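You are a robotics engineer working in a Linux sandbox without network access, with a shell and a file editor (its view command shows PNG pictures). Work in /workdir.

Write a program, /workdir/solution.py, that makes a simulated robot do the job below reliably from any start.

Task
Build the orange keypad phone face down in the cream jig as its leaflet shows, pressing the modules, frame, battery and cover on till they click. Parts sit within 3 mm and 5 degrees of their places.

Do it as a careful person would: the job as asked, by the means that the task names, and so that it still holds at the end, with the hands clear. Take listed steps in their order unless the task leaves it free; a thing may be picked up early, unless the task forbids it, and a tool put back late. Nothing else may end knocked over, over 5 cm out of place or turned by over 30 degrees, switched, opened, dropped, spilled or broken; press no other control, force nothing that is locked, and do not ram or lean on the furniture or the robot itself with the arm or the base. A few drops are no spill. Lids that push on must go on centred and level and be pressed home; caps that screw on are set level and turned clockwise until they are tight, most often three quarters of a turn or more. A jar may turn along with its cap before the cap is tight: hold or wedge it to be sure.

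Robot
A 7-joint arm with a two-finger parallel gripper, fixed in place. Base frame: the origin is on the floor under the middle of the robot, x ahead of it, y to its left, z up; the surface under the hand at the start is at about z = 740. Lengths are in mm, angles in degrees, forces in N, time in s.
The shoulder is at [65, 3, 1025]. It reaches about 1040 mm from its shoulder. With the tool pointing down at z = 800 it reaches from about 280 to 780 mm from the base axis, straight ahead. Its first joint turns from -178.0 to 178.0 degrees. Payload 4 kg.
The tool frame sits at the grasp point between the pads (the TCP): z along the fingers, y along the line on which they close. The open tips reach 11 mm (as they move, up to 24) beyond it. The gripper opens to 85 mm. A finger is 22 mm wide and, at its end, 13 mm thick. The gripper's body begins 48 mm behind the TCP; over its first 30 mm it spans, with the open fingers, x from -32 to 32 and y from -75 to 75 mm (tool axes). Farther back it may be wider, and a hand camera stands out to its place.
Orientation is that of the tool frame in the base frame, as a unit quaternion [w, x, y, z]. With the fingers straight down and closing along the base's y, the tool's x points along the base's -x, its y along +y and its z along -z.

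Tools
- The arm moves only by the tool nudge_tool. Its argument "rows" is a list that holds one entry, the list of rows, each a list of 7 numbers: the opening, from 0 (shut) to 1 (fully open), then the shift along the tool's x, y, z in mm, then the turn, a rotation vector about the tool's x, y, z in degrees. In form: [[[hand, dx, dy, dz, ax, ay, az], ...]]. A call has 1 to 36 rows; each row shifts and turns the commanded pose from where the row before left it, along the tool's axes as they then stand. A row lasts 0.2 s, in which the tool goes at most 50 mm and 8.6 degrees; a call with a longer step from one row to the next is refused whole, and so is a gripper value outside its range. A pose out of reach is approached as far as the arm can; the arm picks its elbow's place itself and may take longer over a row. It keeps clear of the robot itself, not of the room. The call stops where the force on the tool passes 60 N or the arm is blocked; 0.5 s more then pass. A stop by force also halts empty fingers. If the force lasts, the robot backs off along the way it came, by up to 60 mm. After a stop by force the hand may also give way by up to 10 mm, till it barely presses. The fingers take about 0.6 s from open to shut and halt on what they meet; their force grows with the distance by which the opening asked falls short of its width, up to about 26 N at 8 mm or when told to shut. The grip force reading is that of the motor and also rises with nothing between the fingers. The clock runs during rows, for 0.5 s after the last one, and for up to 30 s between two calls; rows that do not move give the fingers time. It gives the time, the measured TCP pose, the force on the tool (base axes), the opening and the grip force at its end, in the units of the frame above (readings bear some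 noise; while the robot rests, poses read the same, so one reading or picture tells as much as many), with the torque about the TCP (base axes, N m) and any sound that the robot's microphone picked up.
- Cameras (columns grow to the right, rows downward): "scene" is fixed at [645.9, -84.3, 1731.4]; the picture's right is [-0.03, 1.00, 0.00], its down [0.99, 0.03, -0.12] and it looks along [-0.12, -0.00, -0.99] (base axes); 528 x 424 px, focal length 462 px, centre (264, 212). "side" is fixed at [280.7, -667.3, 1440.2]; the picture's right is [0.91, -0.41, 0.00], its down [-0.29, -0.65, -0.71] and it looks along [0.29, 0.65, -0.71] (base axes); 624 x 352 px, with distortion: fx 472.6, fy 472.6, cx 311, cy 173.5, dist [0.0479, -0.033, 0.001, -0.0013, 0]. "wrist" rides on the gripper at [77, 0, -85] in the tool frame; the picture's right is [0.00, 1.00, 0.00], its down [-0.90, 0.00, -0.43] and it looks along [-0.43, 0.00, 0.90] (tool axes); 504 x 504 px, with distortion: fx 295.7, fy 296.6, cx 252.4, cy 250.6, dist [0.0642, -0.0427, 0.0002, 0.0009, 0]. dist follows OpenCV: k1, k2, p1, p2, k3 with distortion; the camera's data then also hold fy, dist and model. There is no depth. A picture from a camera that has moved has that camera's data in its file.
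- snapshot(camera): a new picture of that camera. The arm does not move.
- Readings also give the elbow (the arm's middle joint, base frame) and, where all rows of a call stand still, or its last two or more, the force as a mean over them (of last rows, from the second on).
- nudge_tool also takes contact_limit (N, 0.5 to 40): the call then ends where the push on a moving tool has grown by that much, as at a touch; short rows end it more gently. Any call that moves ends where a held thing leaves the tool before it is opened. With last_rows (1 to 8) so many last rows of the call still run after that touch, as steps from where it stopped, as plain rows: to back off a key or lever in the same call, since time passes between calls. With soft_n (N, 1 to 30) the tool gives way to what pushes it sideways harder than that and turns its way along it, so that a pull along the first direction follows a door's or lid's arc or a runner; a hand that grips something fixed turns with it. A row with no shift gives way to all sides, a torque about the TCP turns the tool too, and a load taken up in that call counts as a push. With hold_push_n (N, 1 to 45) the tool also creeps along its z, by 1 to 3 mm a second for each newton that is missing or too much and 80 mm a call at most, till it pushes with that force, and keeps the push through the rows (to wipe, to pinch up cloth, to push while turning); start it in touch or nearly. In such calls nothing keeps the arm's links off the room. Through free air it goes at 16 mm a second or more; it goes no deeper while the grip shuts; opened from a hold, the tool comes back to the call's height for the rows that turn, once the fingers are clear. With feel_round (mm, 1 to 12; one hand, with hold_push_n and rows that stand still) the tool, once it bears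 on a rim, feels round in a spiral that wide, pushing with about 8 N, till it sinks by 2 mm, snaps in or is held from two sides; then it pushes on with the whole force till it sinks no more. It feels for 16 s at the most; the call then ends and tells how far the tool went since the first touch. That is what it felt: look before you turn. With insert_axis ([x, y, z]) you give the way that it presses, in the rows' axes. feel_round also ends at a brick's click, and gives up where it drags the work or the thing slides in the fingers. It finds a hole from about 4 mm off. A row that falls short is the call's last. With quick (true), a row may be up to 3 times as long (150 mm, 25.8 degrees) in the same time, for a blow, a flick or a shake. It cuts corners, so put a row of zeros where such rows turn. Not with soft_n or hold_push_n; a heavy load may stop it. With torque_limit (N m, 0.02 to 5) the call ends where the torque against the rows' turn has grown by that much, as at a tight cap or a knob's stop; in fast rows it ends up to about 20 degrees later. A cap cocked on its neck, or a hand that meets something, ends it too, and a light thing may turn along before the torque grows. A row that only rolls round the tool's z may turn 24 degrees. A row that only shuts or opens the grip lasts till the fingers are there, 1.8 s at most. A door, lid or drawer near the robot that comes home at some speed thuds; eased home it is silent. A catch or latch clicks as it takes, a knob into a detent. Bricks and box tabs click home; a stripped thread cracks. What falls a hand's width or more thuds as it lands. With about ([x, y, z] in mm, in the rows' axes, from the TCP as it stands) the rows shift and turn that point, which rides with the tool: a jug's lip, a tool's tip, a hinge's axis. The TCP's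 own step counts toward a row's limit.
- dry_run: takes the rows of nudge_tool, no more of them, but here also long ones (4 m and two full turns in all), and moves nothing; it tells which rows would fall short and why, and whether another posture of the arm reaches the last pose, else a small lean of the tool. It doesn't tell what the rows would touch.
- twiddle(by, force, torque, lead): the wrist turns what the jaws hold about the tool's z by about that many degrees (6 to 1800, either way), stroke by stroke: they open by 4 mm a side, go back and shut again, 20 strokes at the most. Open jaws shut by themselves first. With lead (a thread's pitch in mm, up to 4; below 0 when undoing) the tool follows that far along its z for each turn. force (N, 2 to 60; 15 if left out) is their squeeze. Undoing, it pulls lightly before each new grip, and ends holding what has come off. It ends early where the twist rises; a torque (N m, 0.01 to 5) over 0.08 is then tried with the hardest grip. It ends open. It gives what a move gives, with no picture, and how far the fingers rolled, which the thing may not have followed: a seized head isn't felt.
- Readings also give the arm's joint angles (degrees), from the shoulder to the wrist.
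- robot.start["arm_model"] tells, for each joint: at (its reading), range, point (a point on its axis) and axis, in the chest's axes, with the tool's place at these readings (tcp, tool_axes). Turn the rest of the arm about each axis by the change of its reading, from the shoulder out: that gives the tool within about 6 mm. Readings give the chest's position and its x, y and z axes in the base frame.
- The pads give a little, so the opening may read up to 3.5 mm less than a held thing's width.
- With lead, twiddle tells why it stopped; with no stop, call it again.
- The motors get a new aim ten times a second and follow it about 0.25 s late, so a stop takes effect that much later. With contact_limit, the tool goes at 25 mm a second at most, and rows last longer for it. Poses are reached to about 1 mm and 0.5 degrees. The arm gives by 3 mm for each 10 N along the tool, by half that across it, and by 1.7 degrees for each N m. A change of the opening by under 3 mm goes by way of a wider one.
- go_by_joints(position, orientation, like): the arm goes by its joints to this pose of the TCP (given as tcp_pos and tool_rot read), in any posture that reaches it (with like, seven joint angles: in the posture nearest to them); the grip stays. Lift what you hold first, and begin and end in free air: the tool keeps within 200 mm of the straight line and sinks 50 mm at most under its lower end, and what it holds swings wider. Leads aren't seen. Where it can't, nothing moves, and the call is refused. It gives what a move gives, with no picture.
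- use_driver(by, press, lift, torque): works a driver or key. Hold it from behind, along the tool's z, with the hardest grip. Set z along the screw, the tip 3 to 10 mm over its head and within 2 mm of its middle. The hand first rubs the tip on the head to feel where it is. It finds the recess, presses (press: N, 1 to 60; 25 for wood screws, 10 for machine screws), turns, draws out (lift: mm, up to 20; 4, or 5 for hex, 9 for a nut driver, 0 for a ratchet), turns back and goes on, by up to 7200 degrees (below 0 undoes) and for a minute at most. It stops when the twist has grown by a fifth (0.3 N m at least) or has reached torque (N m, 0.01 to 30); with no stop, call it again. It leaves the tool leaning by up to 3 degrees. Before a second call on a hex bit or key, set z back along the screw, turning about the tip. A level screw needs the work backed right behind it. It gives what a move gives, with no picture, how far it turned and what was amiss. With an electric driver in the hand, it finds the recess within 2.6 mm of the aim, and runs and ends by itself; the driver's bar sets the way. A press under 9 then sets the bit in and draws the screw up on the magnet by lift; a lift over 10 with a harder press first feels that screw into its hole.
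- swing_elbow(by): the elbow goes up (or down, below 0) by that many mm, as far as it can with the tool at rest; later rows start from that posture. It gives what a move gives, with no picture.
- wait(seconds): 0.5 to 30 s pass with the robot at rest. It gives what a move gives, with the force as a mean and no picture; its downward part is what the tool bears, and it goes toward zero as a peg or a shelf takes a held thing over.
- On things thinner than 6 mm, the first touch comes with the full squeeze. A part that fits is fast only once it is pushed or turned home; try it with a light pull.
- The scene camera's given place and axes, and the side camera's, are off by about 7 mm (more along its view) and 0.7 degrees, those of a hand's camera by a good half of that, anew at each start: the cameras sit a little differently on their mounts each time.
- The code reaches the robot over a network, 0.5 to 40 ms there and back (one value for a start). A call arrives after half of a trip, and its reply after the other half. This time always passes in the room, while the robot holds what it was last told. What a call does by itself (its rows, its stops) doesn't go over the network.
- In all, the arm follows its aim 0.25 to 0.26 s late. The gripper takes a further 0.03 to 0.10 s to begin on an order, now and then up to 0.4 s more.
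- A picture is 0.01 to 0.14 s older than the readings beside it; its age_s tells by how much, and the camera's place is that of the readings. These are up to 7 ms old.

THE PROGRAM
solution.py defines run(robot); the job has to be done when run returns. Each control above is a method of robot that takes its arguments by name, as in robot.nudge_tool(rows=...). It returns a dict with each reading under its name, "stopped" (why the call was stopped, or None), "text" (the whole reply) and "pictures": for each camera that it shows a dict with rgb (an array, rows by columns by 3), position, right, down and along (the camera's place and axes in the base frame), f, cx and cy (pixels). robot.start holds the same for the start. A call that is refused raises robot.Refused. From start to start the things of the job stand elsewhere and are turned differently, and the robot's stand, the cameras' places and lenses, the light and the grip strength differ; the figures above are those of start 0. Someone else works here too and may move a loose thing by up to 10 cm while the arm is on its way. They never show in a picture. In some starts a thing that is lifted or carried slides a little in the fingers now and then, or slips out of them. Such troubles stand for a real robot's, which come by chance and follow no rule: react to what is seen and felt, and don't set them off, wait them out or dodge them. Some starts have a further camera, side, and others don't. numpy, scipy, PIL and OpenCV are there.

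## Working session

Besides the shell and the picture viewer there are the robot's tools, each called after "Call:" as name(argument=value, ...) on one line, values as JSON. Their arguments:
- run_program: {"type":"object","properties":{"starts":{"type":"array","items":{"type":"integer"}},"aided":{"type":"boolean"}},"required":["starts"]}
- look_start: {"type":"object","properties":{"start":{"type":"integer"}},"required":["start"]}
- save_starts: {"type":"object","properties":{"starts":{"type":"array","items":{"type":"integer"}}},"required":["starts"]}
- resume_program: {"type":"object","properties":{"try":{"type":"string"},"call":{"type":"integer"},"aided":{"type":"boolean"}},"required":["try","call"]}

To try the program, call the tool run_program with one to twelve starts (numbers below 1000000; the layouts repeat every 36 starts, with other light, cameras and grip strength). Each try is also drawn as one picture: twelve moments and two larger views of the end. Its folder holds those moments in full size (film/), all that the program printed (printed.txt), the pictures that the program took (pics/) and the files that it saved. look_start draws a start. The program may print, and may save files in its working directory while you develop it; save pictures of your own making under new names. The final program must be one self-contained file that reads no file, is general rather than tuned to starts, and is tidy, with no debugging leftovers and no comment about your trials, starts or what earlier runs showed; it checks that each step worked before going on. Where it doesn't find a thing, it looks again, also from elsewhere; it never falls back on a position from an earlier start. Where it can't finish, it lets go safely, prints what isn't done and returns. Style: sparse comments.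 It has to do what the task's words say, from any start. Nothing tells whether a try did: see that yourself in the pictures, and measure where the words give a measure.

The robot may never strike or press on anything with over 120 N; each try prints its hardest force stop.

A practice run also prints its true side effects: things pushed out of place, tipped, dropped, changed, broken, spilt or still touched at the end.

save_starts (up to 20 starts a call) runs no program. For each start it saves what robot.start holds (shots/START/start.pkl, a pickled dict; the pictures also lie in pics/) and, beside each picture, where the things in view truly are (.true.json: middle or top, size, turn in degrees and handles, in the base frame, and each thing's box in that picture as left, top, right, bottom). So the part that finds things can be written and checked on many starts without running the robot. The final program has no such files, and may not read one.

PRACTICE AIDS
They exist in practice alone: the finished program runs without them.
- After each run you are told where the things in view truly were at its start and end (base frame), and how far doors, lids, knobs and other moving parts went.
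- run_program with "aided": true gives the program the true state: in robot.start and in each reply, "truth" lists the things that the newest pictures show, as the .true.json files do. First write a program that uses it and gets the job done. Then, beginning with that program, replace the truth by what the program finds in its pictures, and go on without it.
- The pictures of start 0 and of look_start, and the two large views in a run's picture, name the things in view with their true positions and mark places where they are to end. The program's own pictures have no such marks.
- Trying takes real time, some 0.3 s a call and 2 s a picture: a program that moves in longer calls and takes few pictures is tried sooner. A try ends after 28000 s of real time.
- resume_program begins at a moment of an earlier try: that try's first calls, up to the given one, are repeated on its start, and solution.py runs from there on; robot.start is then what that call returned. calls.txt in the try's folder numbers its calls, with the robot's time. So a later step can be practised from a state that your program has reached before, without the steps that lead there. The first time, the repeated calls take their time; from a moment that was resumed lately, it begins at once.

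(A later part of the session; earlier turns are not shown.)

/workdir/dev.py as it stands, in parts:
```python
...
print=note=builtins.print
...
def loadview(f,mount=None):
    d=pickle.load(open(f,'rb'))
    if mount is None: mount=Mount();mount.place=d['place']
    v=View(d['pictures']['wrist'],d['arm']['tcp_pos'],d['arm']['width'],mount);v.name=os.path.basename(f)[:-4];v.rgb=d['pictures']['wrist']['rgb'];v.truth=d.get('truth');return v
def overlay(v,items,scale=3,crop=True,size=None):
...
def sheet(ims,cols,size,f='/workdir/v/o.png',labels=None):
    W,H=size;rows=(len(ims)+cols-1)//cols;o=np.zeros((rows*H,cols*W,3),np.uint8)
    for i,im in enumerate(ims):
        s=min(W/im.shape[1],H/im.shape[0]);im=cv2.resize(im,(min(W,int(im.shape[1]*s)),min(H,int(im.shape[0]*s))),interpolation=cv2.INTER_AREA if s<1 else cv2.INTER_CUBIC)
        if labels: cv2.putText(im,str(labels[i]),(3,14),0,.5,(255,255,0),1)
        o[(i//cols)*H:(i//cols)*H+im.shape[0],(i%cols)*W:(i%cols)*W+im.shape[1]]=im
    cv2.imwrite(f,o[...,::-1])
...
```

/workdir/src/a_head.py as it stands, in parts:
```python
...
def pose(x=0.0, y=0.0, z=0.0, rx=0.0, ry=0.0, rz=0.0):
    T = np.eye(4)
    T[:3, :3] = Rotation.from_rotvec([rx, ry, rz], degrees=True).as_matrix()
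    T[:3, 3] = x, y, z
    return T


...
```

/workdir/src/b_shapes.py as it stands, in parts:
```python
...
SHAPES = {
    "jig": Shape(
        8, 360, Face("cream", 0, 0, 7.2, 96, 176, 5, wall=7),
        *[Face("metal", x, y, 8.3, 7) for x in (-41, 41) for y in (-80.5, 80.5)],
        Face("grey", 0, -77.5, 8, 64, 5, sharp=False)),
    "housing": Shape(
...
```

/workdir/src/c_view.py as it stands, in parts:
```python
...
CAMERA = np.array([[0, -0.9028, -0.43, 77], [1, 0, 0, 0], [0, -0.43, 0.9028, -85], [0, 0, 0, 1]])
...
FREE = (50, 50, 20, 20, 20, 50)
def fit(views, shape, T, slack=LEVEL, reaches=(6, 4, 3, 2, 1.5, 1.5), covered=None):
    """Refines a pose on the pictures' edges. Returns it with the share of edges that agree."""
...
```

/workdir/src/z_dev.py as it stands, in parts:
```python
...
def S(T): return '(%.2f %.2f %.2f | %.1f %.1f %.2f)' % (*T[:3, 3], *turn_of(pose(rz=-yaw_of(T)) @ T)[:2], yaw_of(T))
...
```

```bash
cd /workdir; cut -c1-200 runs/016_start0/log.txt | head -150
```

```text
  13 p006   cand keypad [(0.76, '(481.05 -227.38 750.00 | 0.0 0.0 -91.01)'), (0.25, '(473.86 -307.02 750.00 | 0.0 0.0 81.74)')]
  13 p006   cand display [(0.69, '(476.00 -307.71 751.90 | 0.0 0.0 -98.35)'), (0.27, '(463.30 -317.35 751.90 | 0.0 0.0 176.37)')]
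  13 p006   cand battery [(0.67, '(562.02 -315.32 747.00 | 0.0 0.0 -89.68)'), (0.28, '(472.70 -306.70 747.00 | 0.0 0.0 82.54)')]
  21 p010 calibrated [ 3.42 -2.02 -0.55] [-0.03 -0.04 -0.14] 0.97 11 ['(483.77 -230.22 751.49 | 0.0 0.0 -90.93)', '(477.95 -310.43 752.00 | 0.0 0.0 -97.99)', '(563.02 -316.29 752.04 | 0.0 0.0 -89.89)'
  21 p010   cand jig [(0.52, '(655.08 124.44 739.85 | 1.1 -3.3 -81.51)'), (0.44, '(555.85 -242.84 771.74 | 0.1 0.2 86.03)')]
  21 p010   cand housing [(0.85, '(503.84 111.27 742.87 | -0.3 -1.0 -81.57)'), (0.42, '(679.78 43.32 750.20 | -0.1 1.4 98.28)')]
  21 p010   cand earpiece [(0.45, '(620.04 -224.74 752.00 | 0.0 0.0 -88.49)'), (0.28, '(570.48 -333.45 752.00 | 0.0 0.0 2.71)')]
  21 p010   cand board [(0.5, '(521.34 20.35 751.54 | 0.3 -5.1 -83.49)'), (0.26, '(472.83 204.18 757.31 | -4.8 -9.9 -87.19)')]
  21 p010   cand speaker [(0.66, '(558.20 -235.37 751.40 | 0.0 0.0 -93.94)'), (0.19, '(563.67 -142.44 751.40 | 0.0 0.0 -93.94)')]
  21 p010   cand buzzer [(0.29, '(562.22 -223.49 751.90 | 0.0 0.0 -179.04)'), (0.25, '(669.58 -227.98 751.90 | 0.0 0.0 -103.40)')]
  21 p010   cand camera [(0.45, '(645.85 -281.74 750.50 | 0.0 0.0 -88.47)'), (0.25, '(538.66 -119.84 750.50 | 0.0 0.0 -126.26)')]
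  21 p010   cand lamp [(0.7, '(642.10 -334.23 748.00 | 0.0 0.0 -93.94)'), (0.54, '(497.81 -231.09 748.00 | 0.0 0.0 -93.94)')]
  21 p010   cand frame [(0.47, '(592.40 -95.25 749.54 | 1.1 -4.0 -37.89)'), (0.44, '(605.42 -117.61 780.57 | 3.0 -11.5 -40.42)')]
  21 p010   cand cover [(0.71, '(680.00 43.44 751.65 | -0.7 -2.0 -81.53)'), (0.4, '(503.89 111.26 743.67 | -0.7 -2.0 -81.47)')]
  21 p010 stock {'keypad': '(483.77 -230.22 751.49 | 0.0 0.0 -90.93)', 'display': '(477.95 -310.43 752.00 | 0.0 0.0 -97.99)', 'battery': '(563.02 -316.29 752.04 | 0.0 0.0 -89.89)', 'jig': '(654.96 125
  23 p011   sight frame [(0.34, '(591.29 -94.94 748.32 | -0.5 -2.3 -38.02)'), (0.14, '(578.54 -114.72 754.64 | 4.9 7.4 143.68)')]
  25 p012   sight frame [(0.53, '(591.91 -95.21 750.43 | 1.1 -4.2 -38.26)'), (0.23, '(576.80 -114.69 750.85 | 2.4 5.7 141.54)')]
  25 p012   stereo frame (591.91 -95.24 750.34 | 1.0 -4.2 -38.38) 0.89
  25 p012   measured frame (591.91 -95.24 750.34 | 1.0 -4.2 -38.38) 0.89 0.64
  25 p012   grip (0, 0, 0, 6.0, 56, 0, True) 4.0
  27 p013   before (-0.26 0.52 0.00 | -0.0 0.0 0.13) 0.85
  32 p013   shut 56.1 [-0.09 -0.09  0.19] [ 0.28  0.14 -0.25]
  38 p013   down (0.95 0.57 0.28 | 0.2 -0.1 -0.20) 56.1
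  45 p014   sight frame [(0.45, '(667.92 132.05 749.92 | -1.5 -1.2 -81.67)'), (0.21, '(637.05 126.71 752.18 | -3.8 8.0 97.02)')]
  47 p015   sight frame [(0.41, '(667.71 131.86 749.74 | -1.4 -1.1 -82.05)'), (0.14, '(643.04 128.29 750.58 | 3.9 -18.2 93.64)')]
  47 p015   stereo frame (667.65 132.09 749.31 | -2.0 -1.0 -81.78) 0.83
  47 p015   measured frame (667.65 132.09 749.31 | -2.0 -1.0 -81.78) 0.83 0.59
  49 p016   sight jig [(0.21, '(664.89 45.72 745.58 | 2.4 9.3 -80.15)'), (0.09, '(652.87 123.54 748.41 | -5.9 -2.5 97.22)')]
  53 p018   cand jig [(0.25, '(532.91 32.59 764.73 | -0.3 -15.3 -81.73)'), (0.2, '(653.69 123.45 748.72 | -1.8 22.6 94.93)')]
  55 p019   sight jig [(0.37, '(563.47 -114.16 748.45 | 8.7 -3.5 -88.15)'), (0.22, '(549.23 34.06 766.43 | -0.2 0.0 -81.67)')]
  57 p020   sight jig [(0.71, '(565.08 -114.82 739.38 | -0.0 -0.8 -89.98)'), (0.38, '(602.40 -114.02 733.46 | 0.2 7.1 -90.01)')]
  57 p020   stereo jig (564.12 -115.83 744.07 | 5.7 1.8 -87.38) 0.43
  57 p020   measured jig (565.32 -115.87 740.00 | 0.0 0.0 -89.03) 0.51 0.8
  58 p021   label 0.27 0.01
  61 p021   touch 0.2
  63 p021 == housing
  65 p022   sight housing [(0.49, '(506.48 109.08 746.32 | 2.4 -1.7 -82.14)'), (0.27, '(552.67 116.13 748.28 | 3.7 18.6 98.35)')]
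  67 p023   sight housing [(0.67, '(507.17 110.64 747.18 | 0.1 -3.8 -81.55)'), (0.36, '(552.70 116.09 749.66 | 4.1 8.9 99.55)')]
  67 p023   stereo housing (507.72 109.91 751.15 | 3.3 -3.4 -82.36) 0.62
  67 p023   measured housing (507.72 109.91 751.15 | 3.3 -3.4 -82.36) 0.62 0.8
  67 p023   grip (0, 0, 0, 1.0, 56, 0, True) 3.8
  69 p024   before (-0.04 0.58 0.00 | -0.0 -0.0 -0.07) 0.6
  77 p024   shut 56.2 [-0.01 -0.09  0.07] [-0.54 -0.15  0.12]
  81 p025   hold (0.04 0.45 -0.00 | -0.0 -0.0 1.01) 0.56 56.2
  81 p025   hold free (0.10 -0.16 -0.31 | -0.4 3.3 0.00)
  81 p025 PRINT the housing has slid in the fingers
  87 p025   down (0.25 -0.50 2.36 | 0.2 -0.4 -0.14) 55.8
  94 p026   sight housing [(0.58, '(503.09 110.76 752.05 | 0.2 -0.2 -81.56)'), (0.33, '(559.12 119.08 751.45 | 0.7 0.2 98.41)')]
  96 p027   sight housing [(0.69, '(503.09 111.55 752.28 | 0.1 -2.2 -81.52)'), (0.39, '(547.95 118.50 751.81 | 0.6 2.6 98.74)')]
  96 p027   stereo housing (503.11 110.91 752.51 | 0.4 -0.4 -81.69) 0.75
  96 p027   measured housing (503.16 110.94 752.20 | 0.0 0.0 -81.62) 0.72 0.79
  96 p027   grip (0, 0, 0, 1.0, 56, 0, True) 0.1
  98 p028   before (-0.04 -0.25 0.00 | 0.0 0.0 0.07) 0.8
 103 p028   shut 56.3 [0.1  0.27 0.06] [-0.41 -0.22  0.07]
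 107 p029   hold (-0.02 0.10 0.00 | 0.0 0.0 0.02) 0.72 56.3
 107 p029   hold free (0.03 0.02 -0.01 | 0.3 0.2 -0.02)
 116 p029   hover (-0.12 -0.21 5.20 | 0.0 -0.2 0.08)
 118 p029   push3 (-0.22 0.10 1.50 | 0.0 -0.2 -0.04) [-1.16  2.12  2.85]
 119 p029   push6 (-0.28 0.10 1.30 | 0.0 -0.3 -0.15) [-1.58  2.46  5.5 ] 0
 132 p029   hover (0.09 0.69 5.10 | 0.0 -0.2 0.08)
 134 p029   push3 (-0.32 0.24 1.40 | 0.1 -0.2 -0.04) [-0.81  0.53  2.76]
 135 p029   push6 (-0.37 0.18 0.80 | 0.3 -0.3 -0.27) [-1.72  0.83  5.26] 0
 154 p029   hover (0.06 -0.91 6.00 | 0.0 -0.2 0.08)
 156 p029   push3 (-0.52 -0.24 0.60 | -0.1 -0.2 -0.27) [0.17 2.06 2.66]
 157 p029   push6 (-0.52 -0.24 0.50 | -0.1 -0.2 -0.27) [0.56 2.72 5.44] 0
 164 p030   inspect (-0.21 -0.29 0.00 | 0.0 0.0 -0.80) 0.98 0.78
 164 p030   base housing (-0.21 -0.29 0.00 | 0.0 0.0 -0.80) 0.98
 164 p030 == keypad
 166 p031   sight keypad [(0.69, '(483.36 -230.58 751.88 | -0.7 -0.1 -90.86)'), (0.12, '(482.81 -208.46 747.68 | -5.2 -12.4 -90.70)')]
 168 p032   sight keypad [(0.47, '(483.92 -230.90 751.85 | -0.4 0.3 -91.10)')]
 168 p032   stereo keypad (483.76 -230.63 752.32 | 0.3 0.6 -90.91) 0.82
 168 p032   measured keypad (483.67 -230.67 752.20 | 0.0 0.0 -90.93) 0.79 0.77
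 168 p032   grip (0, 0, 0, 2.5, 40, 0, True) 0.0
 170 p033   before (0.28 1.40 0.00 | 0.0 0.0 0.02) 0.95
 188 p033   shut 40.0 [-0.07  0.06  0.29] [ 0.12 -0.32 -0.1 ]
 192 p034   hold (-0.01 -0.74 0.00 | 0.0 -0.0 0.12) 0.94 40.0
 192 p034   hold free (-0.05 -0.29 -0.36 | -0.1 0.4 -0.08)
 203 p034   hover (0.03 -0.35 4.70 | -0.1 -0.2 -0.17)
 205 p034   push3 (0.14 -0.00 1.60 | -0.0 -0.2 -0.06) [-0.81  0.22  3.22]
 206 p034   push6 (0.04 -0.00 1.50 | -0.0 -0.2 -0.06) [-1.5   0.14  5.53] 0
 213 p035   inspect (-0.16 -0.20 0.00 | 0.0 0.0 -0.13) 0.99 0.73
 213 p035   base housing (-0.50 0.06 0.00 | 0.0 0.0 -0.02) 0.98
 216 p035   press 4 -0.1 [-1.24  0.21  4.5 ] 0
 222 p036   inspect (0.69 -0.04 0.00 | 0.0 0.0 -0.15) 0.99 0.73
 222 p036   base housing (0.34 0.24 0.00 | 0.0 0.0 -0.03) 0.98
 222 p036 == display
 224 p037   sight display [(0.76, '(477.83 -310.11 752.42 | 0.2 -0.2 -97.92)'), (0.21, '(464.08 -321.68 755.14 | -16.4 -6.5 168.72)')]
 226 p038   sight display [(0.63, '(477.44 -310.98 751.56 | -0.7 0.9 -98.39)'), (0.19, '(466.47 -321.27 757.43 | -2.6 -1.2 174.82)')]
 226 p038   stereo display (477.92 -310.23 752.90 | 0.3 -0.2 -97.86) 0.95
 226 p038   measured display (477.77 -310.14 752.20 | 0.0 0.0 -97.86) 0.81 0.78
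 226 p038   grip (0, 0, 0, 1.0, 40, 0, True) 0.3
 228 p039   before (0.13 0.03 0.00 | 0.0 0.0 -0.09) 0.98
 233 p039   shut 40.2 [-0.2   0.12 -0.03] [-0.    0.51 -0.2 ]
 237 p040   hold (0.05 -0.07 0.00 | -0.0 -0.0 -0.15) 0.9 40.2
 237 p040   hold free (0.00 0.20 0.25 | 0.3 0.1 -0.03)
 244 p040   hover (-0.21 -0.14 3.80 | 0.1 0.0 -0.04)
 246 p040   push3 (-0.21 0.06 1.10 | 0.1 0.0 -0.04) [-0.81  0.3   3.28]
 247 p040   push6 (-0.21 0.06 1.00 | 0.1 0.0 -0.16) [-1.5   0.27  5.35] 0
 254 p041   inspect (-0.21 -0.50 0.00 | 0.0 0.0 -0.28) 0.99 0.76
 254 p041   base housing (-0.05 -0.34 0.00 | 0.0 0.0 0.04) 1.0
 257 p041   press 4 -0.2 [-1.33  0.22  4.51] 0
 263 p042   inspect (-0.14 0.15 0.00 | 0.0 0.0 -0.24) 0.98 0.77
 263 p042   base housing (-0.01 0.13 0.00 | 0.0 0.0 -0.05) 1.0
 263 p042 == earpiece
 265 p043   sight earpiece [(0.44, '(618.76 -224.40 750.34 | 0.0 0.0 -89.64)'), (0.12, '(618.15 -228.04 738.92 | 0.0 0.0 -85.57)')]
 267 p044   sight earpiece [(0.61, '(618.82 -225.63 750.56 | 0.0 0.0 -88.67)'), (0.17, '(620.02 -224.16 742.35 | 0.0 0.0 -0.61)')]
 267 p044   stereo earpiece (619.54 -224.66 753.05 | 0.0 0.0 -88.64) 0.88
 267 p044   measured earpiece (619.31 -224.94 752.20 | 0.0 0.0 -88.76) 0.79 0.73
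 267 p044   grip (90, 0, 0, 1.5, 8, 0, True) 0.0
 269 p045   before (1.99 0.81 0.00 | 0.0 0.0 -0.00) 0.97
 269 p045 PRINT the earpiece is no longer where it was
 273 p046   sight earpiece [(0.42, '(618.84 -224.75 750.73 | 0.0 0.0 -89.57)'), (0.12, '(617.37 -228.42 739.20 | 0.0 0.0 -74.60)')]
 275 p047   sight earpiece [(0.62, '(618.76 -225.79 750.92 | 0.0 0.0 -89.00)'), (0.17, '(619.66 -224.68 741.72 | 0.0 0.0 -0.07)')]
 275 p047   stereo earpiece (619.44 -224.94 753.04 | 0.0 0.0 -88.96) 0.88
 275 p047   measured earpiece (619.21 -225.16 752.20 | 0.0 0.0 -88.96) 0.78 0.74
 275 p047   grip (90, 0, 0, 1.5, 8, 0, True) 3.0
 277 p048   before (0.15 0.22 0.00 | 0.0 0.0 -0.00) 0.92
 288 p048   shut 7.9 [ 0.08  0.07 -0.02] [-0.16 -0.32  0.09]
 292 p049   hold (-0.06 -0.06 0.00 | -0.0 0.0 -0.00) 0.94 7.9
 313 p049   hover (0.20 -0.25 3.80 | -0.2 -0.2 -0.10)
 314 p049   push3 (0.20 0.15 2.70 | -0.2 -0.2 -0.10) [-0.48 -0.07  2.75]
 315 p049   push6 (0.20 -0.25 2.70 | -0.2 -0.2 -0.10) [-0.31  0.05  6.08] 0
 322 p050   inspect (-1.12 -0.25 0.00 | 0.0 0.0 -0.03) 1.0 0.37
 322 p050   base housing (-0.69 -0.50 0.00 | 0.0 0.0 0.16) 0.99
 325 p050   press 4 0.0 [-0.23  0.1   3.66] 0
 331 p051   inspect (-0.06 -0.02 0.00 | 0.0 0.0 -0.48) 1.0 0.37
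 331 p051   base housing (0.16 -0.14 0.00 | 0.0 0.0 -0.04) 0.99
 331 p051 == board
 333 p052   sight board [(0.51, '(520.86 20.64 752.18 | 0.2 -0.5 -83.46)'), (0.15, '(540.35 -32.50 768.41 | 8.5 -12.0 84.16)')]
 335 p053   sight board [(0.62, '(521.09 20.72 752.17 | 0.2 -0.7 -83.51)'), (0.15, '(549.10 -37.04 772.29 | -3.7 -6.7 90.96)')]
 335 p053   stereo board (520.97 20.69 752.16 | 0.1 -0.5 -83.45) 0.87
 335 p053   measured board (520.99 20.68 752.20 | 0.0 0.0 -83.41) 0.85 0.74
 335 p053   grip (0, 0, 0, -1.2, 50.6, 0, True) 0.0
 337 p054   before (-0.17 -0.06 0.00 | 0.0 0.0 -0.10) 0.82
 340 p054   shut 50.7 [ 0.01 -0.07  0.14] [-0.32 -0.28 -0.05]
 344 p055   hold (0.01 -0.21 0.00 | 0.0 0.0 -0.35) 0.76 50.7
 344 p055   hold free (0.07 0.22 0.50 | 0.1 1.0 -0.07)
 347 p055   hover (0.02 -0.32 4.30 | 0.1 0.2 0.12)
 349 p055   push3 (0.30 -0.36 0.10 | 0.0 -0.0 0.12) [-0.56  0.21  2.61]
 350 p055   push6 (0.34 -0.16 0.00 | 0.0 -0.1 0.00) [-1.26  0.57  5.62] 0
 357 p056   inspect (0.27 0.25 0.00 | 0.0 0.0 0.22) 0.85 0.66
 357 p056   base board (0.27 0.25 0.00 | 0.0 0.0 0.22) 0.85
 360 p056   press 4 -0.5 [-0.01  0.39  3.55] 0
 366 p057   inspect (0.59 0.38 0.00 | 0.0 0.0 0.02) 0.85 0.66
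 366 p057   base board (0.59 0.38 0.00 | 0.0 0.0 0.02) 0.85
 366 p057 == speaker
 368 p058   sight speaker [(0.63, '(558.62 -235.90 754.10 | 0.0 0.0 -93.94)')]
 370 p059   sight speaker [(0.64, '(559.39 -234.78 755.54 | 0.0 0.0 -93.94)'), (0.17, '(568.19 -226.51 762.79 | 0.0 0.0 -93.94)')]
 370 p059   stereo speaker (558.40 -235.85 752.10 | 0.0 0.0 -93.94) 0.74
 370 p059   measured speaker (558.43 -235.84 752.20 | 0.0 0.0 -93.94) 0.76 0.77
```

```bash
cd /workdir; ls -l --time-style=full-iso runs/016_start0/{001,010,011,030,060,090}.pkl runs/016_start0/film.png | cut -c30-; cat > t.py <<'E'
from dev import *
for i in [24,30,33,35,36,43,45,48,50,51]:
    f='runs/016_start0/%03d.pkl'%i;d=pickle.load(open(f,'rb'));p=d['pictures']['wrist'];v=loadview(f)
    print(i,np.array(p['position'])-(v.tool@CAMERA)[:3,3],p.get('age_s'),p['position'],p['right'],p['along'])
print({k:v for k,v in p.items() if k!='rgb'})
E
python t.py; cut -c1-170 runs/016_start0/log.txt | tail -n +151 | grep -v "sight\|stereo"
```

```text
026 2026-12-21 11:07:04.641127007 +0000 runs/016_start0/001.pkl
910 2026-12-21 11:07:48.385033444 +0000 runs/016_start0/010.pkl
035 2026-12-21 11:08:25.294373156 +0000 runs/016_start0/011.pkl
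035 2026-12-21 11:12:16.657658402 +0000 runs/016_start0/030.pkl
910 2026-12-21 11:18:47.453909917 +0000 runs/016_start0/060.pkl
035 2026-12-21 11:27:37.945022686 +0000 runs/016_start0/090.pkl
749 1970-01-01 00:00:00.000000000 +0000 runs/016_start0/film.png
24 [-0.3   0.67 -1.18] 0.096 [577.1 126.7 873.7] [ 0.13 -0.99  0.06] [-0.37 -0.1  -0.92]
30 [ 0.06  0.77 -1.16] 0.114 [ 598.6 -119.5  904.9] [-0.11 -0.99 -0.  ] [-0.43  0.05 -0.9 ]
33 [-0.54  0.69 -1.12] 0.12 [ 560.2 -232.4  872.3] [-0.02 -1.   -0.01] [-0.43  0.01 -0.9 ]
35 [-0.19  0.61 -1.05] 0.103 [ 597.3 -119.4  904.7] [-0.11 -0.99 -0.  ] [-0.42  0.05 -0.9 ]
36 [-0.16  0.64 -0.84] 0.114 [ 597.8 -118.4  905.3] [-0.11 -0.99 -0.  ] [-0.43  0.05 -0.9 ]
43 [-0.25  0.65 -1.05] 0.115 [ 646.1 -228.8  880.2] [-0.19 -0.98 -0.  ] [-0.42  0.08 -0.9 ]
45 [ 0.19  0.61 -1.08] 0.121 [ 617.8 -146.9  872. ] [1.   0.02 0.01] [ 0.01 -0.43 -0.9 ]
48 [ 0.03  0.68 -0.94] 0.112 [ 616.9 -146.7  871.8] [1.   0.01 0.  ] [ 0.01 -0.43 -0.9 ]
50 [-0.09  0.68 -1.19] 0.115 [ 597.  -118.3  904.6] [-0.11 -0.99 -0.01] [-0.42  0.05 -0.91]
51 [ 0.08  0.77 -1.22] 0.095 [ 597.7 -117.8  904.8] [-0.11 -0.99  0.  ] [-0.43  0.04 -0.9 ]
{'position': array([ 597.7, -117.8,  904.8]), 'right': array([-0.11, -0.99,  0.  ]), 'down': array([-0.9 ,  0.1 ,  0.43]), 'along': array([-0.43,  0.04, -0.9 ]), 'f': 295.7, 'cx': 252.4, 'cy': 250.6, 'fy': 296.6, 'dist': array([ 0.06, -0.04,  0.  ,  0.  ,  0.  ]), 'model': 'radial', 'age_s': 0.095}
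 370 p059   grip (-120, 0, 0, 2.0, 24, 0, False) 10.1
 372 p060   before (-0.02 0.22 0.00 | 0.0 0.0 -0.00) 0.82
 376 p060   shut 23.5 [-0.26  0.07  1.69] [-0.01  0.05  0.03]
 382 p060   down (-0.57 0.26 -0.30 | -0.1 0.0 -0.09) 23.5
 391 p062   measured speaker (483.86 -230.09 752.20 | 0.0 0.0 -91.02) 0.9 0.83
 391 p062   grip (0, 0, 0, 2.0, 24, 0, True) 0.0
 393 p063   before (0.08 0.09 0.00 | 0.0 0.0 -0.00) 0.9
 397 p063   shut 24.0 [0.03 0.04 0.02] [-0.61 -0.42 -0.17]
 401 p064   hold (0.01 -0.84 0.00 | -0.0 -0.0 0.00) 0.87 24.0
 438 p064   hover (0.31 0.05 2.90 | -0.0 -0.1 0.01)
 439 p064     ! ['heard: snap'] None [ 592.2 -115.9  782. ] 24.0
 440 p064   push3 (0.41 0.25 -0.10 | -0.0 -0.1 0.01) [-0.6   0.34  2.87]
 441 p064   push6 (0.41 0.31 -0.20 | 0.1 -0.1 0.01) [-1.51  0.41  5.28] 1
 448 p065   inspect (0.35 0.56 0.00 | 0.0 0.0 -0.00) 0.83 0.66
 448 p065   base board (0.07 0.63 0.00 | 0.0 0.0 -0.09) 0.86
 448 p065 == buzzer
 454 p068   cand buzzer [(0.48, '(669.11 -228.70 752.10 | 0.0 0.0 92.19)'), (0.21, '(643.11 -277.04 752.10 | 0.0 0.0 105.54)')]
 458 p070   measured buzzer (669.29 -228.65 752.20 | 0.0 0.0 82.46) 0.74 0.75
 458 p070   grip (-90, 0, 0, 2.0, 6.6, 0, False) 5.2
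 460 p071   before (-0.23 -0.01 0.00 | 0.0 0.0 -0.00) 0.76
 466 p071   shut 6.8 [0.2  0.02 0.21] [0.39 0.17 0.05]
 473 p071   down (0.27 0.10 0.10 | -0.1 0.2 0.04) 6.8
 482 p073   measured buzzer (483.83 -230.72 752.20 | 0.0 0.0 -90.88) 0.86 0.82
 482 p073   grip (0, 0, 0, 2.0, 18, 0, True) 0.0
 484 p074   before (-0.15 -0.22 0.00 | 0.0 0.0 -0.00) 0.93
 488 p074   shut 18.0 [-0.02 -0.15  0.17] [ 0.08  0.46 -0.08]
 492 p075   hold (-0.06 0.14 0.00 | -0.0 0.0 0.00) 0.74 18.0
 495 p075   hover (0.12 -0.59 3.40 | -0.0 -0.1 0.10)
 496 p075     ! ['heard: snap'] None [ 512.6 -116.3  782.2] 18.0
 497 p075   push3 (0.12 -0.09 0.10 | -0.0 -0.1 0.10) [-0.45 -0.05  3.32]
 498 p075   push6 (0.12 0.01 -0.00 | -0.0 -0.1 0.10) [-1.31  0.24  5.74] 1
 505 p076   inspect (0.06 -0.83 0.00 | 0.0 0.0 -0.08) 0.69 0.62
 505 p076   base board (0.02 -0.25 0.00 | 0.0 0.0 0.25) 0.8
 505 p076 == camera
 509 p078   measured camera (645.47 -281.95 752.20 | 0.0 0.0 -87.57) 0.81 0.84
 509 p078   grip (0, 0, 2, 2.6, 12, 0, True) 0.0
 511 p079   before (0.07 -0.14 0.00 | 0.0 0.0 -0.00) 0.88
 515 p079   shut 12.0 [-0.19  0.01  1.35] [ 0.93 -0.77 -0.22]
 519 p080   hold (-0.18 -0.04 0.00 | 0.0 0.0 0.00) 0.97 12.0
 521 p080   hover (-0.08 -0.30 3.09 | 0.1 0.0 0.20)
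 522 p080     ! ['heard: snap'] None [ 618.3 -104.9  783. ] 12.0
 522 p080   push3 (-0.07 -0.10 -0.01 | 0.1 0.0 0.20) [-0.58  0.19  2.22]
 523 p080   push6 (-0.07 -0.00 -0.11 | 0.1 0.0 0.20) [-1.81  0.78  5.41] 1
 530 p081   inspect (0.19 0.32 0.00 | 0.0 0.0 -0.79) 0.85 0.29
 530 p081   base board (-0.22 0.40 0.00 | 0.0 0.0 -0.41) 0.81
 530 p081 == lamp
 534 p083   measured lamp (641.66 -333.76 752.20 | 0.0 0.0 -93.94) 0.62 0.82
 534 p083   grip (-55, 3.3, 2.3, 2.8, 14, 0, True) 0.5
 536 p084   before (0.29 0.28 0.00 | 0.0 0.0 -0.00) 0.68
 545 p084   shut 13.2 [-0.12 -0.05  0.03] [ 0.09  0.11 -0.15]
 549 p085   hold (-0.31 -0.16 -0.00 | 0.0 0.0 0.00) 0.84 13.2
 568 p085   hover (0.14 -0.43 2.89 | 0.1 -0.2 0.04)
 569 p085     ! ['heard: snap'] None [ 618.  -129.6  783.4] 13.2
 570 p085   push3 (-0.08 -0.45 0.18 | 0.2 -0.1 0.03) [-1.03  0.53  3.3 ]
 571 p085   push6 (-0.16 -0.38 0.20 | 0.2 0.0 0.03) [-1.98  0.48  5.26] 1
 578 p086   inspect (-0.18 -0.07 0.00 | 0.0 0.0 0.00) 0.77 0.9
 578 p086   base board (-0.03 -0.34 0.00 | 0.0 0.0 -0.14) 0.83
 578 p086 == frame
 582 p088   measured frame (666.89 133.40 743.26 | -3.4 -1.4 -81.19) 0.67 0.56
 582 p088   grip (0, 0, 0, 6.0, 56, 0, True) 0.4
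 584 p089   before (-0.03 0.74 0.00 | 0.0 0.0 -0.20) 0.5
 589 p089   shut 56.2 [-0.59 -0.08  1.97] [ 0.04 -0.77 -0.36]
 593 p090   hold (1.22 0.72 0.00 | 0.0 -0.0 -0.11) 0.49 56.2
 593 p090   hold free (-0.31 -0.18 0.84 | -1.5 1.1 -0.39)
 596 p090   hover (0.10 -0.23 7.47 | 0.3 0.2 0.29)
 598 p090     ! ['heard: snap'] None [ 564.2 -115.1  774.7] 56.2
 599 p090   push3 (0.76 -0.69 -4.83 | -0.1 -0.1 0.17) [-0.27 -0.25  3.02]
 600 p090   push6 (0.76 -0.74 -4.92 | -0.2 -0.3 0.17) [-0.75 -0.63  5.38] 1
 607 p091   inspect (-0.68 -1.13 0.00 | 0.0 0.0 0.58) 0.89 0.49
 607 p091   base frame (-0.68 -1.13 0.00 | 0.0 0.0 0.58) 0.89
 607 p091 == battery
 611 p093   measured battery (562.75 -316.39 752.20 | 0.0 0.0 -89.93) 0.79 0.67
 611 p093   grip (0, 0, 0, 6.0, 40, 0, True) 0.1
 613 p094   before (-0.27 0.07 0.00 | 0.0 0.0 -0.02) 0.94
 617 p094   shut 40.0 [ 0.03 -0.08  0.1 ] [-0.08  0.15 -0.3 ]
 621 p095   hold (0.00 -0.58 0.00 | 0.0 -0.0 -0.05) 0.92 40.0
 621 p095   hold free (0.04 0.19 0.25 | 0.2 -0.1 0.00)
 626 p095   hover (0.01 0.05 7.90 | 0.3 0.3 -0.01)
 628 p095   push3 (-0.19 -0.62 3.70 | 0.0 0.3 -0.01) [-2.27 -0.22  2.13]
 629 p095     ! ['heard: snap'] None [ 547.4 -115.1  787.6] 40.0
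 630 p095   push6 (-0.13 -0.46 0.10 | 0.1 0.2 -0.01) [-2.56  0.34  5.18] 1
 637 p096   inspect (0.26 -0.57 0.00 | 0.0 0.0 0.26) 0.89 0.66
 637 p096   base frame (0.70 -0.06 0.00 | 0.0 0.0 0.33) 0.9
 637 p096 == cover
 641 p098   measured cover (679.41 43.77 753.00 | 0.1 -3.4 -81.65) 0.83 0.87
 641 p098   grip (0, 0, 0, 1.0, 56, 0, True) 0.0
 643 p099   before (0.25 0.05 0.00 | -0.0 -0.0 0.15) 0.77
 647 p099   shut 46.9 [-0.32  0.6   1.25] [ 0.49 -0.78 -1.7 ]
 650 p099 PRINT the grip on the cover missed
 656 p101   measured cover (680.17 39.94 752.20 | 0.0 0.0 -81.80) 0.87 0.85
 656 p101   grip (0, 0, -20, 1.0, 56, 0, True) 1.0
 658 p102   before (0.01 -0.12 0.00 | 0.0 0.0 -0.07) 0.92
 669 p102   shut 55.9 [-0.18  0.22  0.09] [-0.07 -0.34  0.07]
 673 p103   hold (-0.13 -0.24 -0.00 | 0.0 0.0 -0.00) 0.86 55.9
 673 p103   hold free (0.12 0.04 0.23 | -0.1 1.5 0.05)
 676 p103   hover (-0.03 -0.32 4.83 | 0.4 -0.2 0.06)
 678 p103     ! ['heard: snap'] None [ 544.6 -116.6  787. ] 55.9
 678 p103   push3 (0.49 0.09 0.15 | 0.1 -0.1 0.18) [0.59 0.51 2.87]
 679 p103   push6 (0.44 0.13 0.09 | 0.3 -0.2 0.18) [0.77 0.94 5.31] 1
 686 p104   inspect (-0.02 0.49 0.00 | 0.0 0.0 0.39) 0.96 0.83
 686 p104   base cover (-0.02 0.49 0.00 | 0.0 0.0 0.39) 0.96
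 686 p104 PRINT The phone is built.
```

```bash
cd /workdir; cat > t.py <<'E'
from dev import *
ims=[];L=[]
for i in [11,14,15,16,87,88,89,90]:
    v=loadview('runs/016_start0/%03d.pkl'%i);ims.append(v.rgb[:400]);L.append(i)
    print(i,[(t['centre'],t['yaw'],t['tilt'],t['foot_top_z']) for t in v.truth if t['name']=='middle frame'])
sheet(ims,4,(480,380),labels=L)
E
python t.py
```

```text
11 [([592.0, -94.0, 757.0], -38.0, 4, [748.0, 765.0])]
14 [([669.0, 132.0, 755.0], -82.0, 3, [745.0, 766.0])]
15 [([669.0, 132.0, 755.0], -82.0, 3, [745.0, 766.0])]
16 [([669.0, 132.0, 755.0], -82.0, 3, [745.0, 766.0])]
87 [([669.0, 132.0, 755.0], -82.0, 3, [745.0, 766.0])]
88 [([669.0, 132.0, 755.0], -82.0, 3, [745.0, 766.0])]
89 [([669.0, 132.0, 755.0], -82.0, 3, [745.0, 766.0])]
90 [([566.0, -116.0, 778.0], -90.0, 1, [771.0, 786.0])]
```

View /workdir/v/o.png

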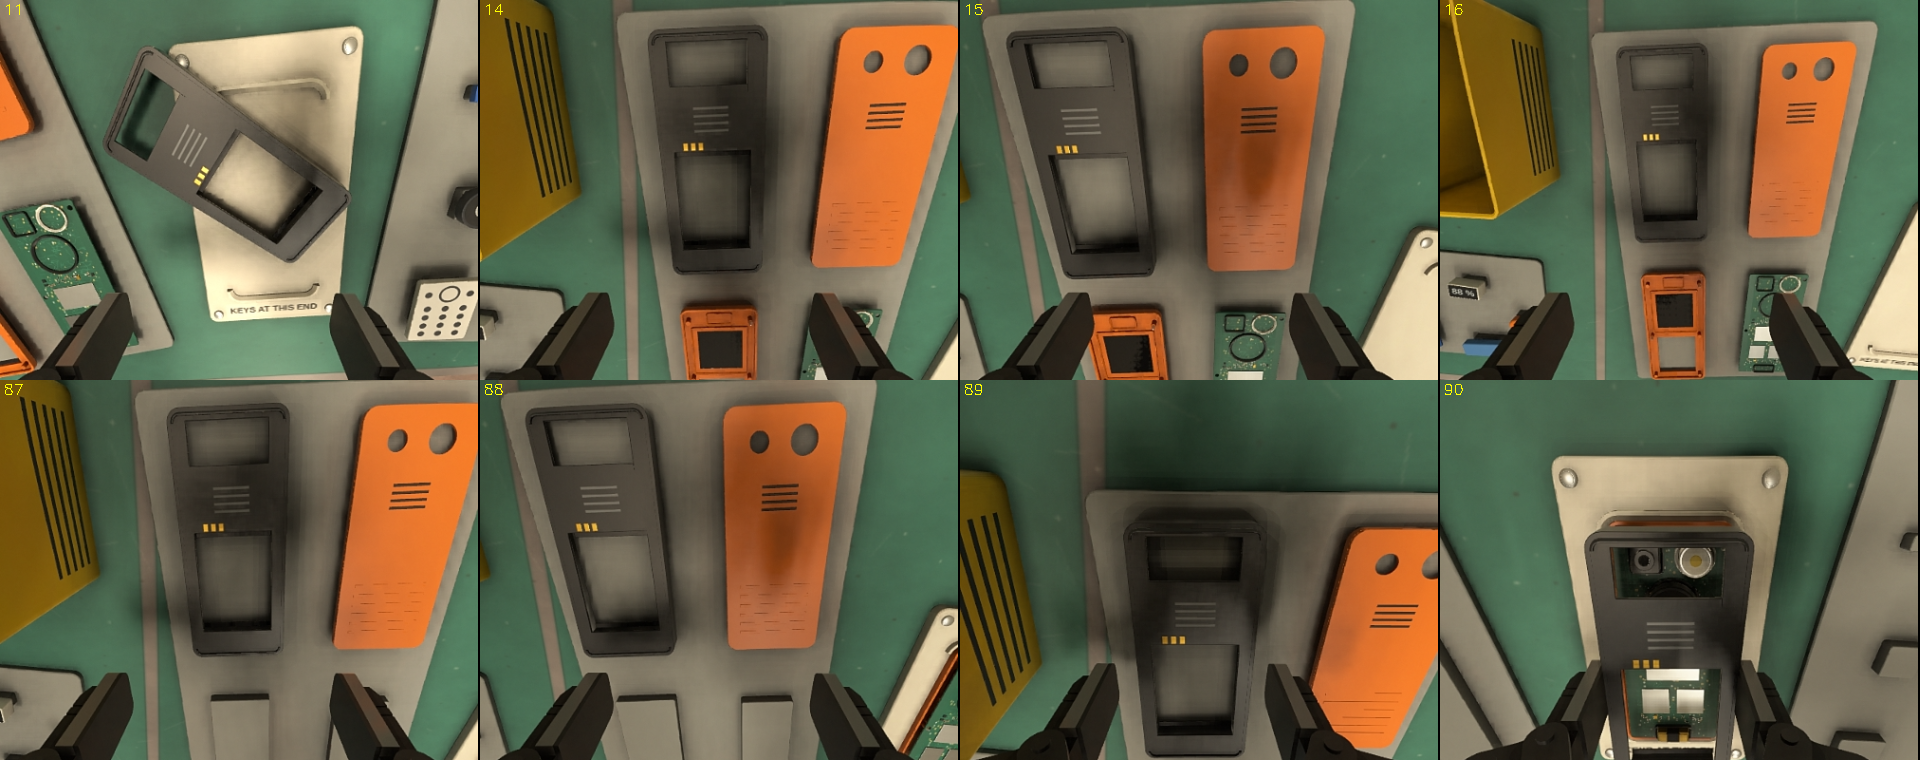

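```bash
cd /workdir; grep "p08[78]\|p09[78]" runs/016_start0/log.txt | cut -c1-170; cat > t.py <<'E'
from dev import *
R='runs/016_start0/%03d.pkl'
vs=[loadview(R%i) for i in (14,15)];sh=SHAPES['frame']
T,q=fit(vs,sh,pose(667.65,132.09,749.31,rz=-81.78)@pose(rx=-2,ry=-1),FREE,(3,2,1.5,1.5));print(S(T),q)
v2=[loadview(R%i) for i in (87,88,89)]
T2,q=fit(v2,sh,T,FREE,(3,2,1.5,1.5));print(S(T2),q)
sheet([overlay(v,[(sh,T2)],4) for v in v2]+[overlay(loadview(R%11),[(sh,pose(591.91,-95.24,750.34,rz=-38.38)@pose(rx=1,ry=-4.2))],4)],4,(500,950))
E
python t.py
```

```text
 580 p087   sight frame [(0.42, '(667.91 132.11 749.91 | -1.8 -2.1 -81.45)'), (0.19, '(642.85 128.56 751.27 | 5.9 0.7 98.93)')]
 582 p088   sight frame [(0.39, '(668.16 131.66 749.60 | 0.1 9.9 -83.28)'), (0.12, '(642.91 125.93 754.17 | 8.3 -19.0 96.15)')]
 582 p088   stereo frame (666.89 133.40 743.26 | -3.4 -1.4 -81.19) 0.67
 582 p088   measured frame (666.89 133.40 743.26 | -3.4 -1.4 -81.19) 0.67 0.56
 582 p088   grip (0, 0, 0, 6.0, 56, 0, True) 0.4
 639 p097   sight cover [(0.74, '(679.30 43.55 751.74 | -0.2 -1.5 -81.62)'), (0.35, '(722.75 49.81 752.42 | -0.2 -4.5 -81.76)')]
 641 p098   sight cover [(0.79, '(679.35 44.33 751.80 | -0.2 -2.3 -81.54)'), (0.28, '(705.73 43.93 759.54 | 7.4 -3.7 -86.36)')]
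 641 p098   stereo cover (679.41 43.77 753.00 | 0.1 -3.4 -81.65) 0.83
 641 p098   measured cover (679.41 43.77 753.00 | 0.1 -3.4 -81.65) 0.83 0.87
 641 p098   grip (0, 0, 0, 1.0, 56, 0, True) 0.0
(667.65 132.09 749.30 | -2.0 -1.0 -81.78) 0.8247126436781609
(667.47 132.11 749.16 | -3.0 -1.0 -81.45) 0.830779054916986
```

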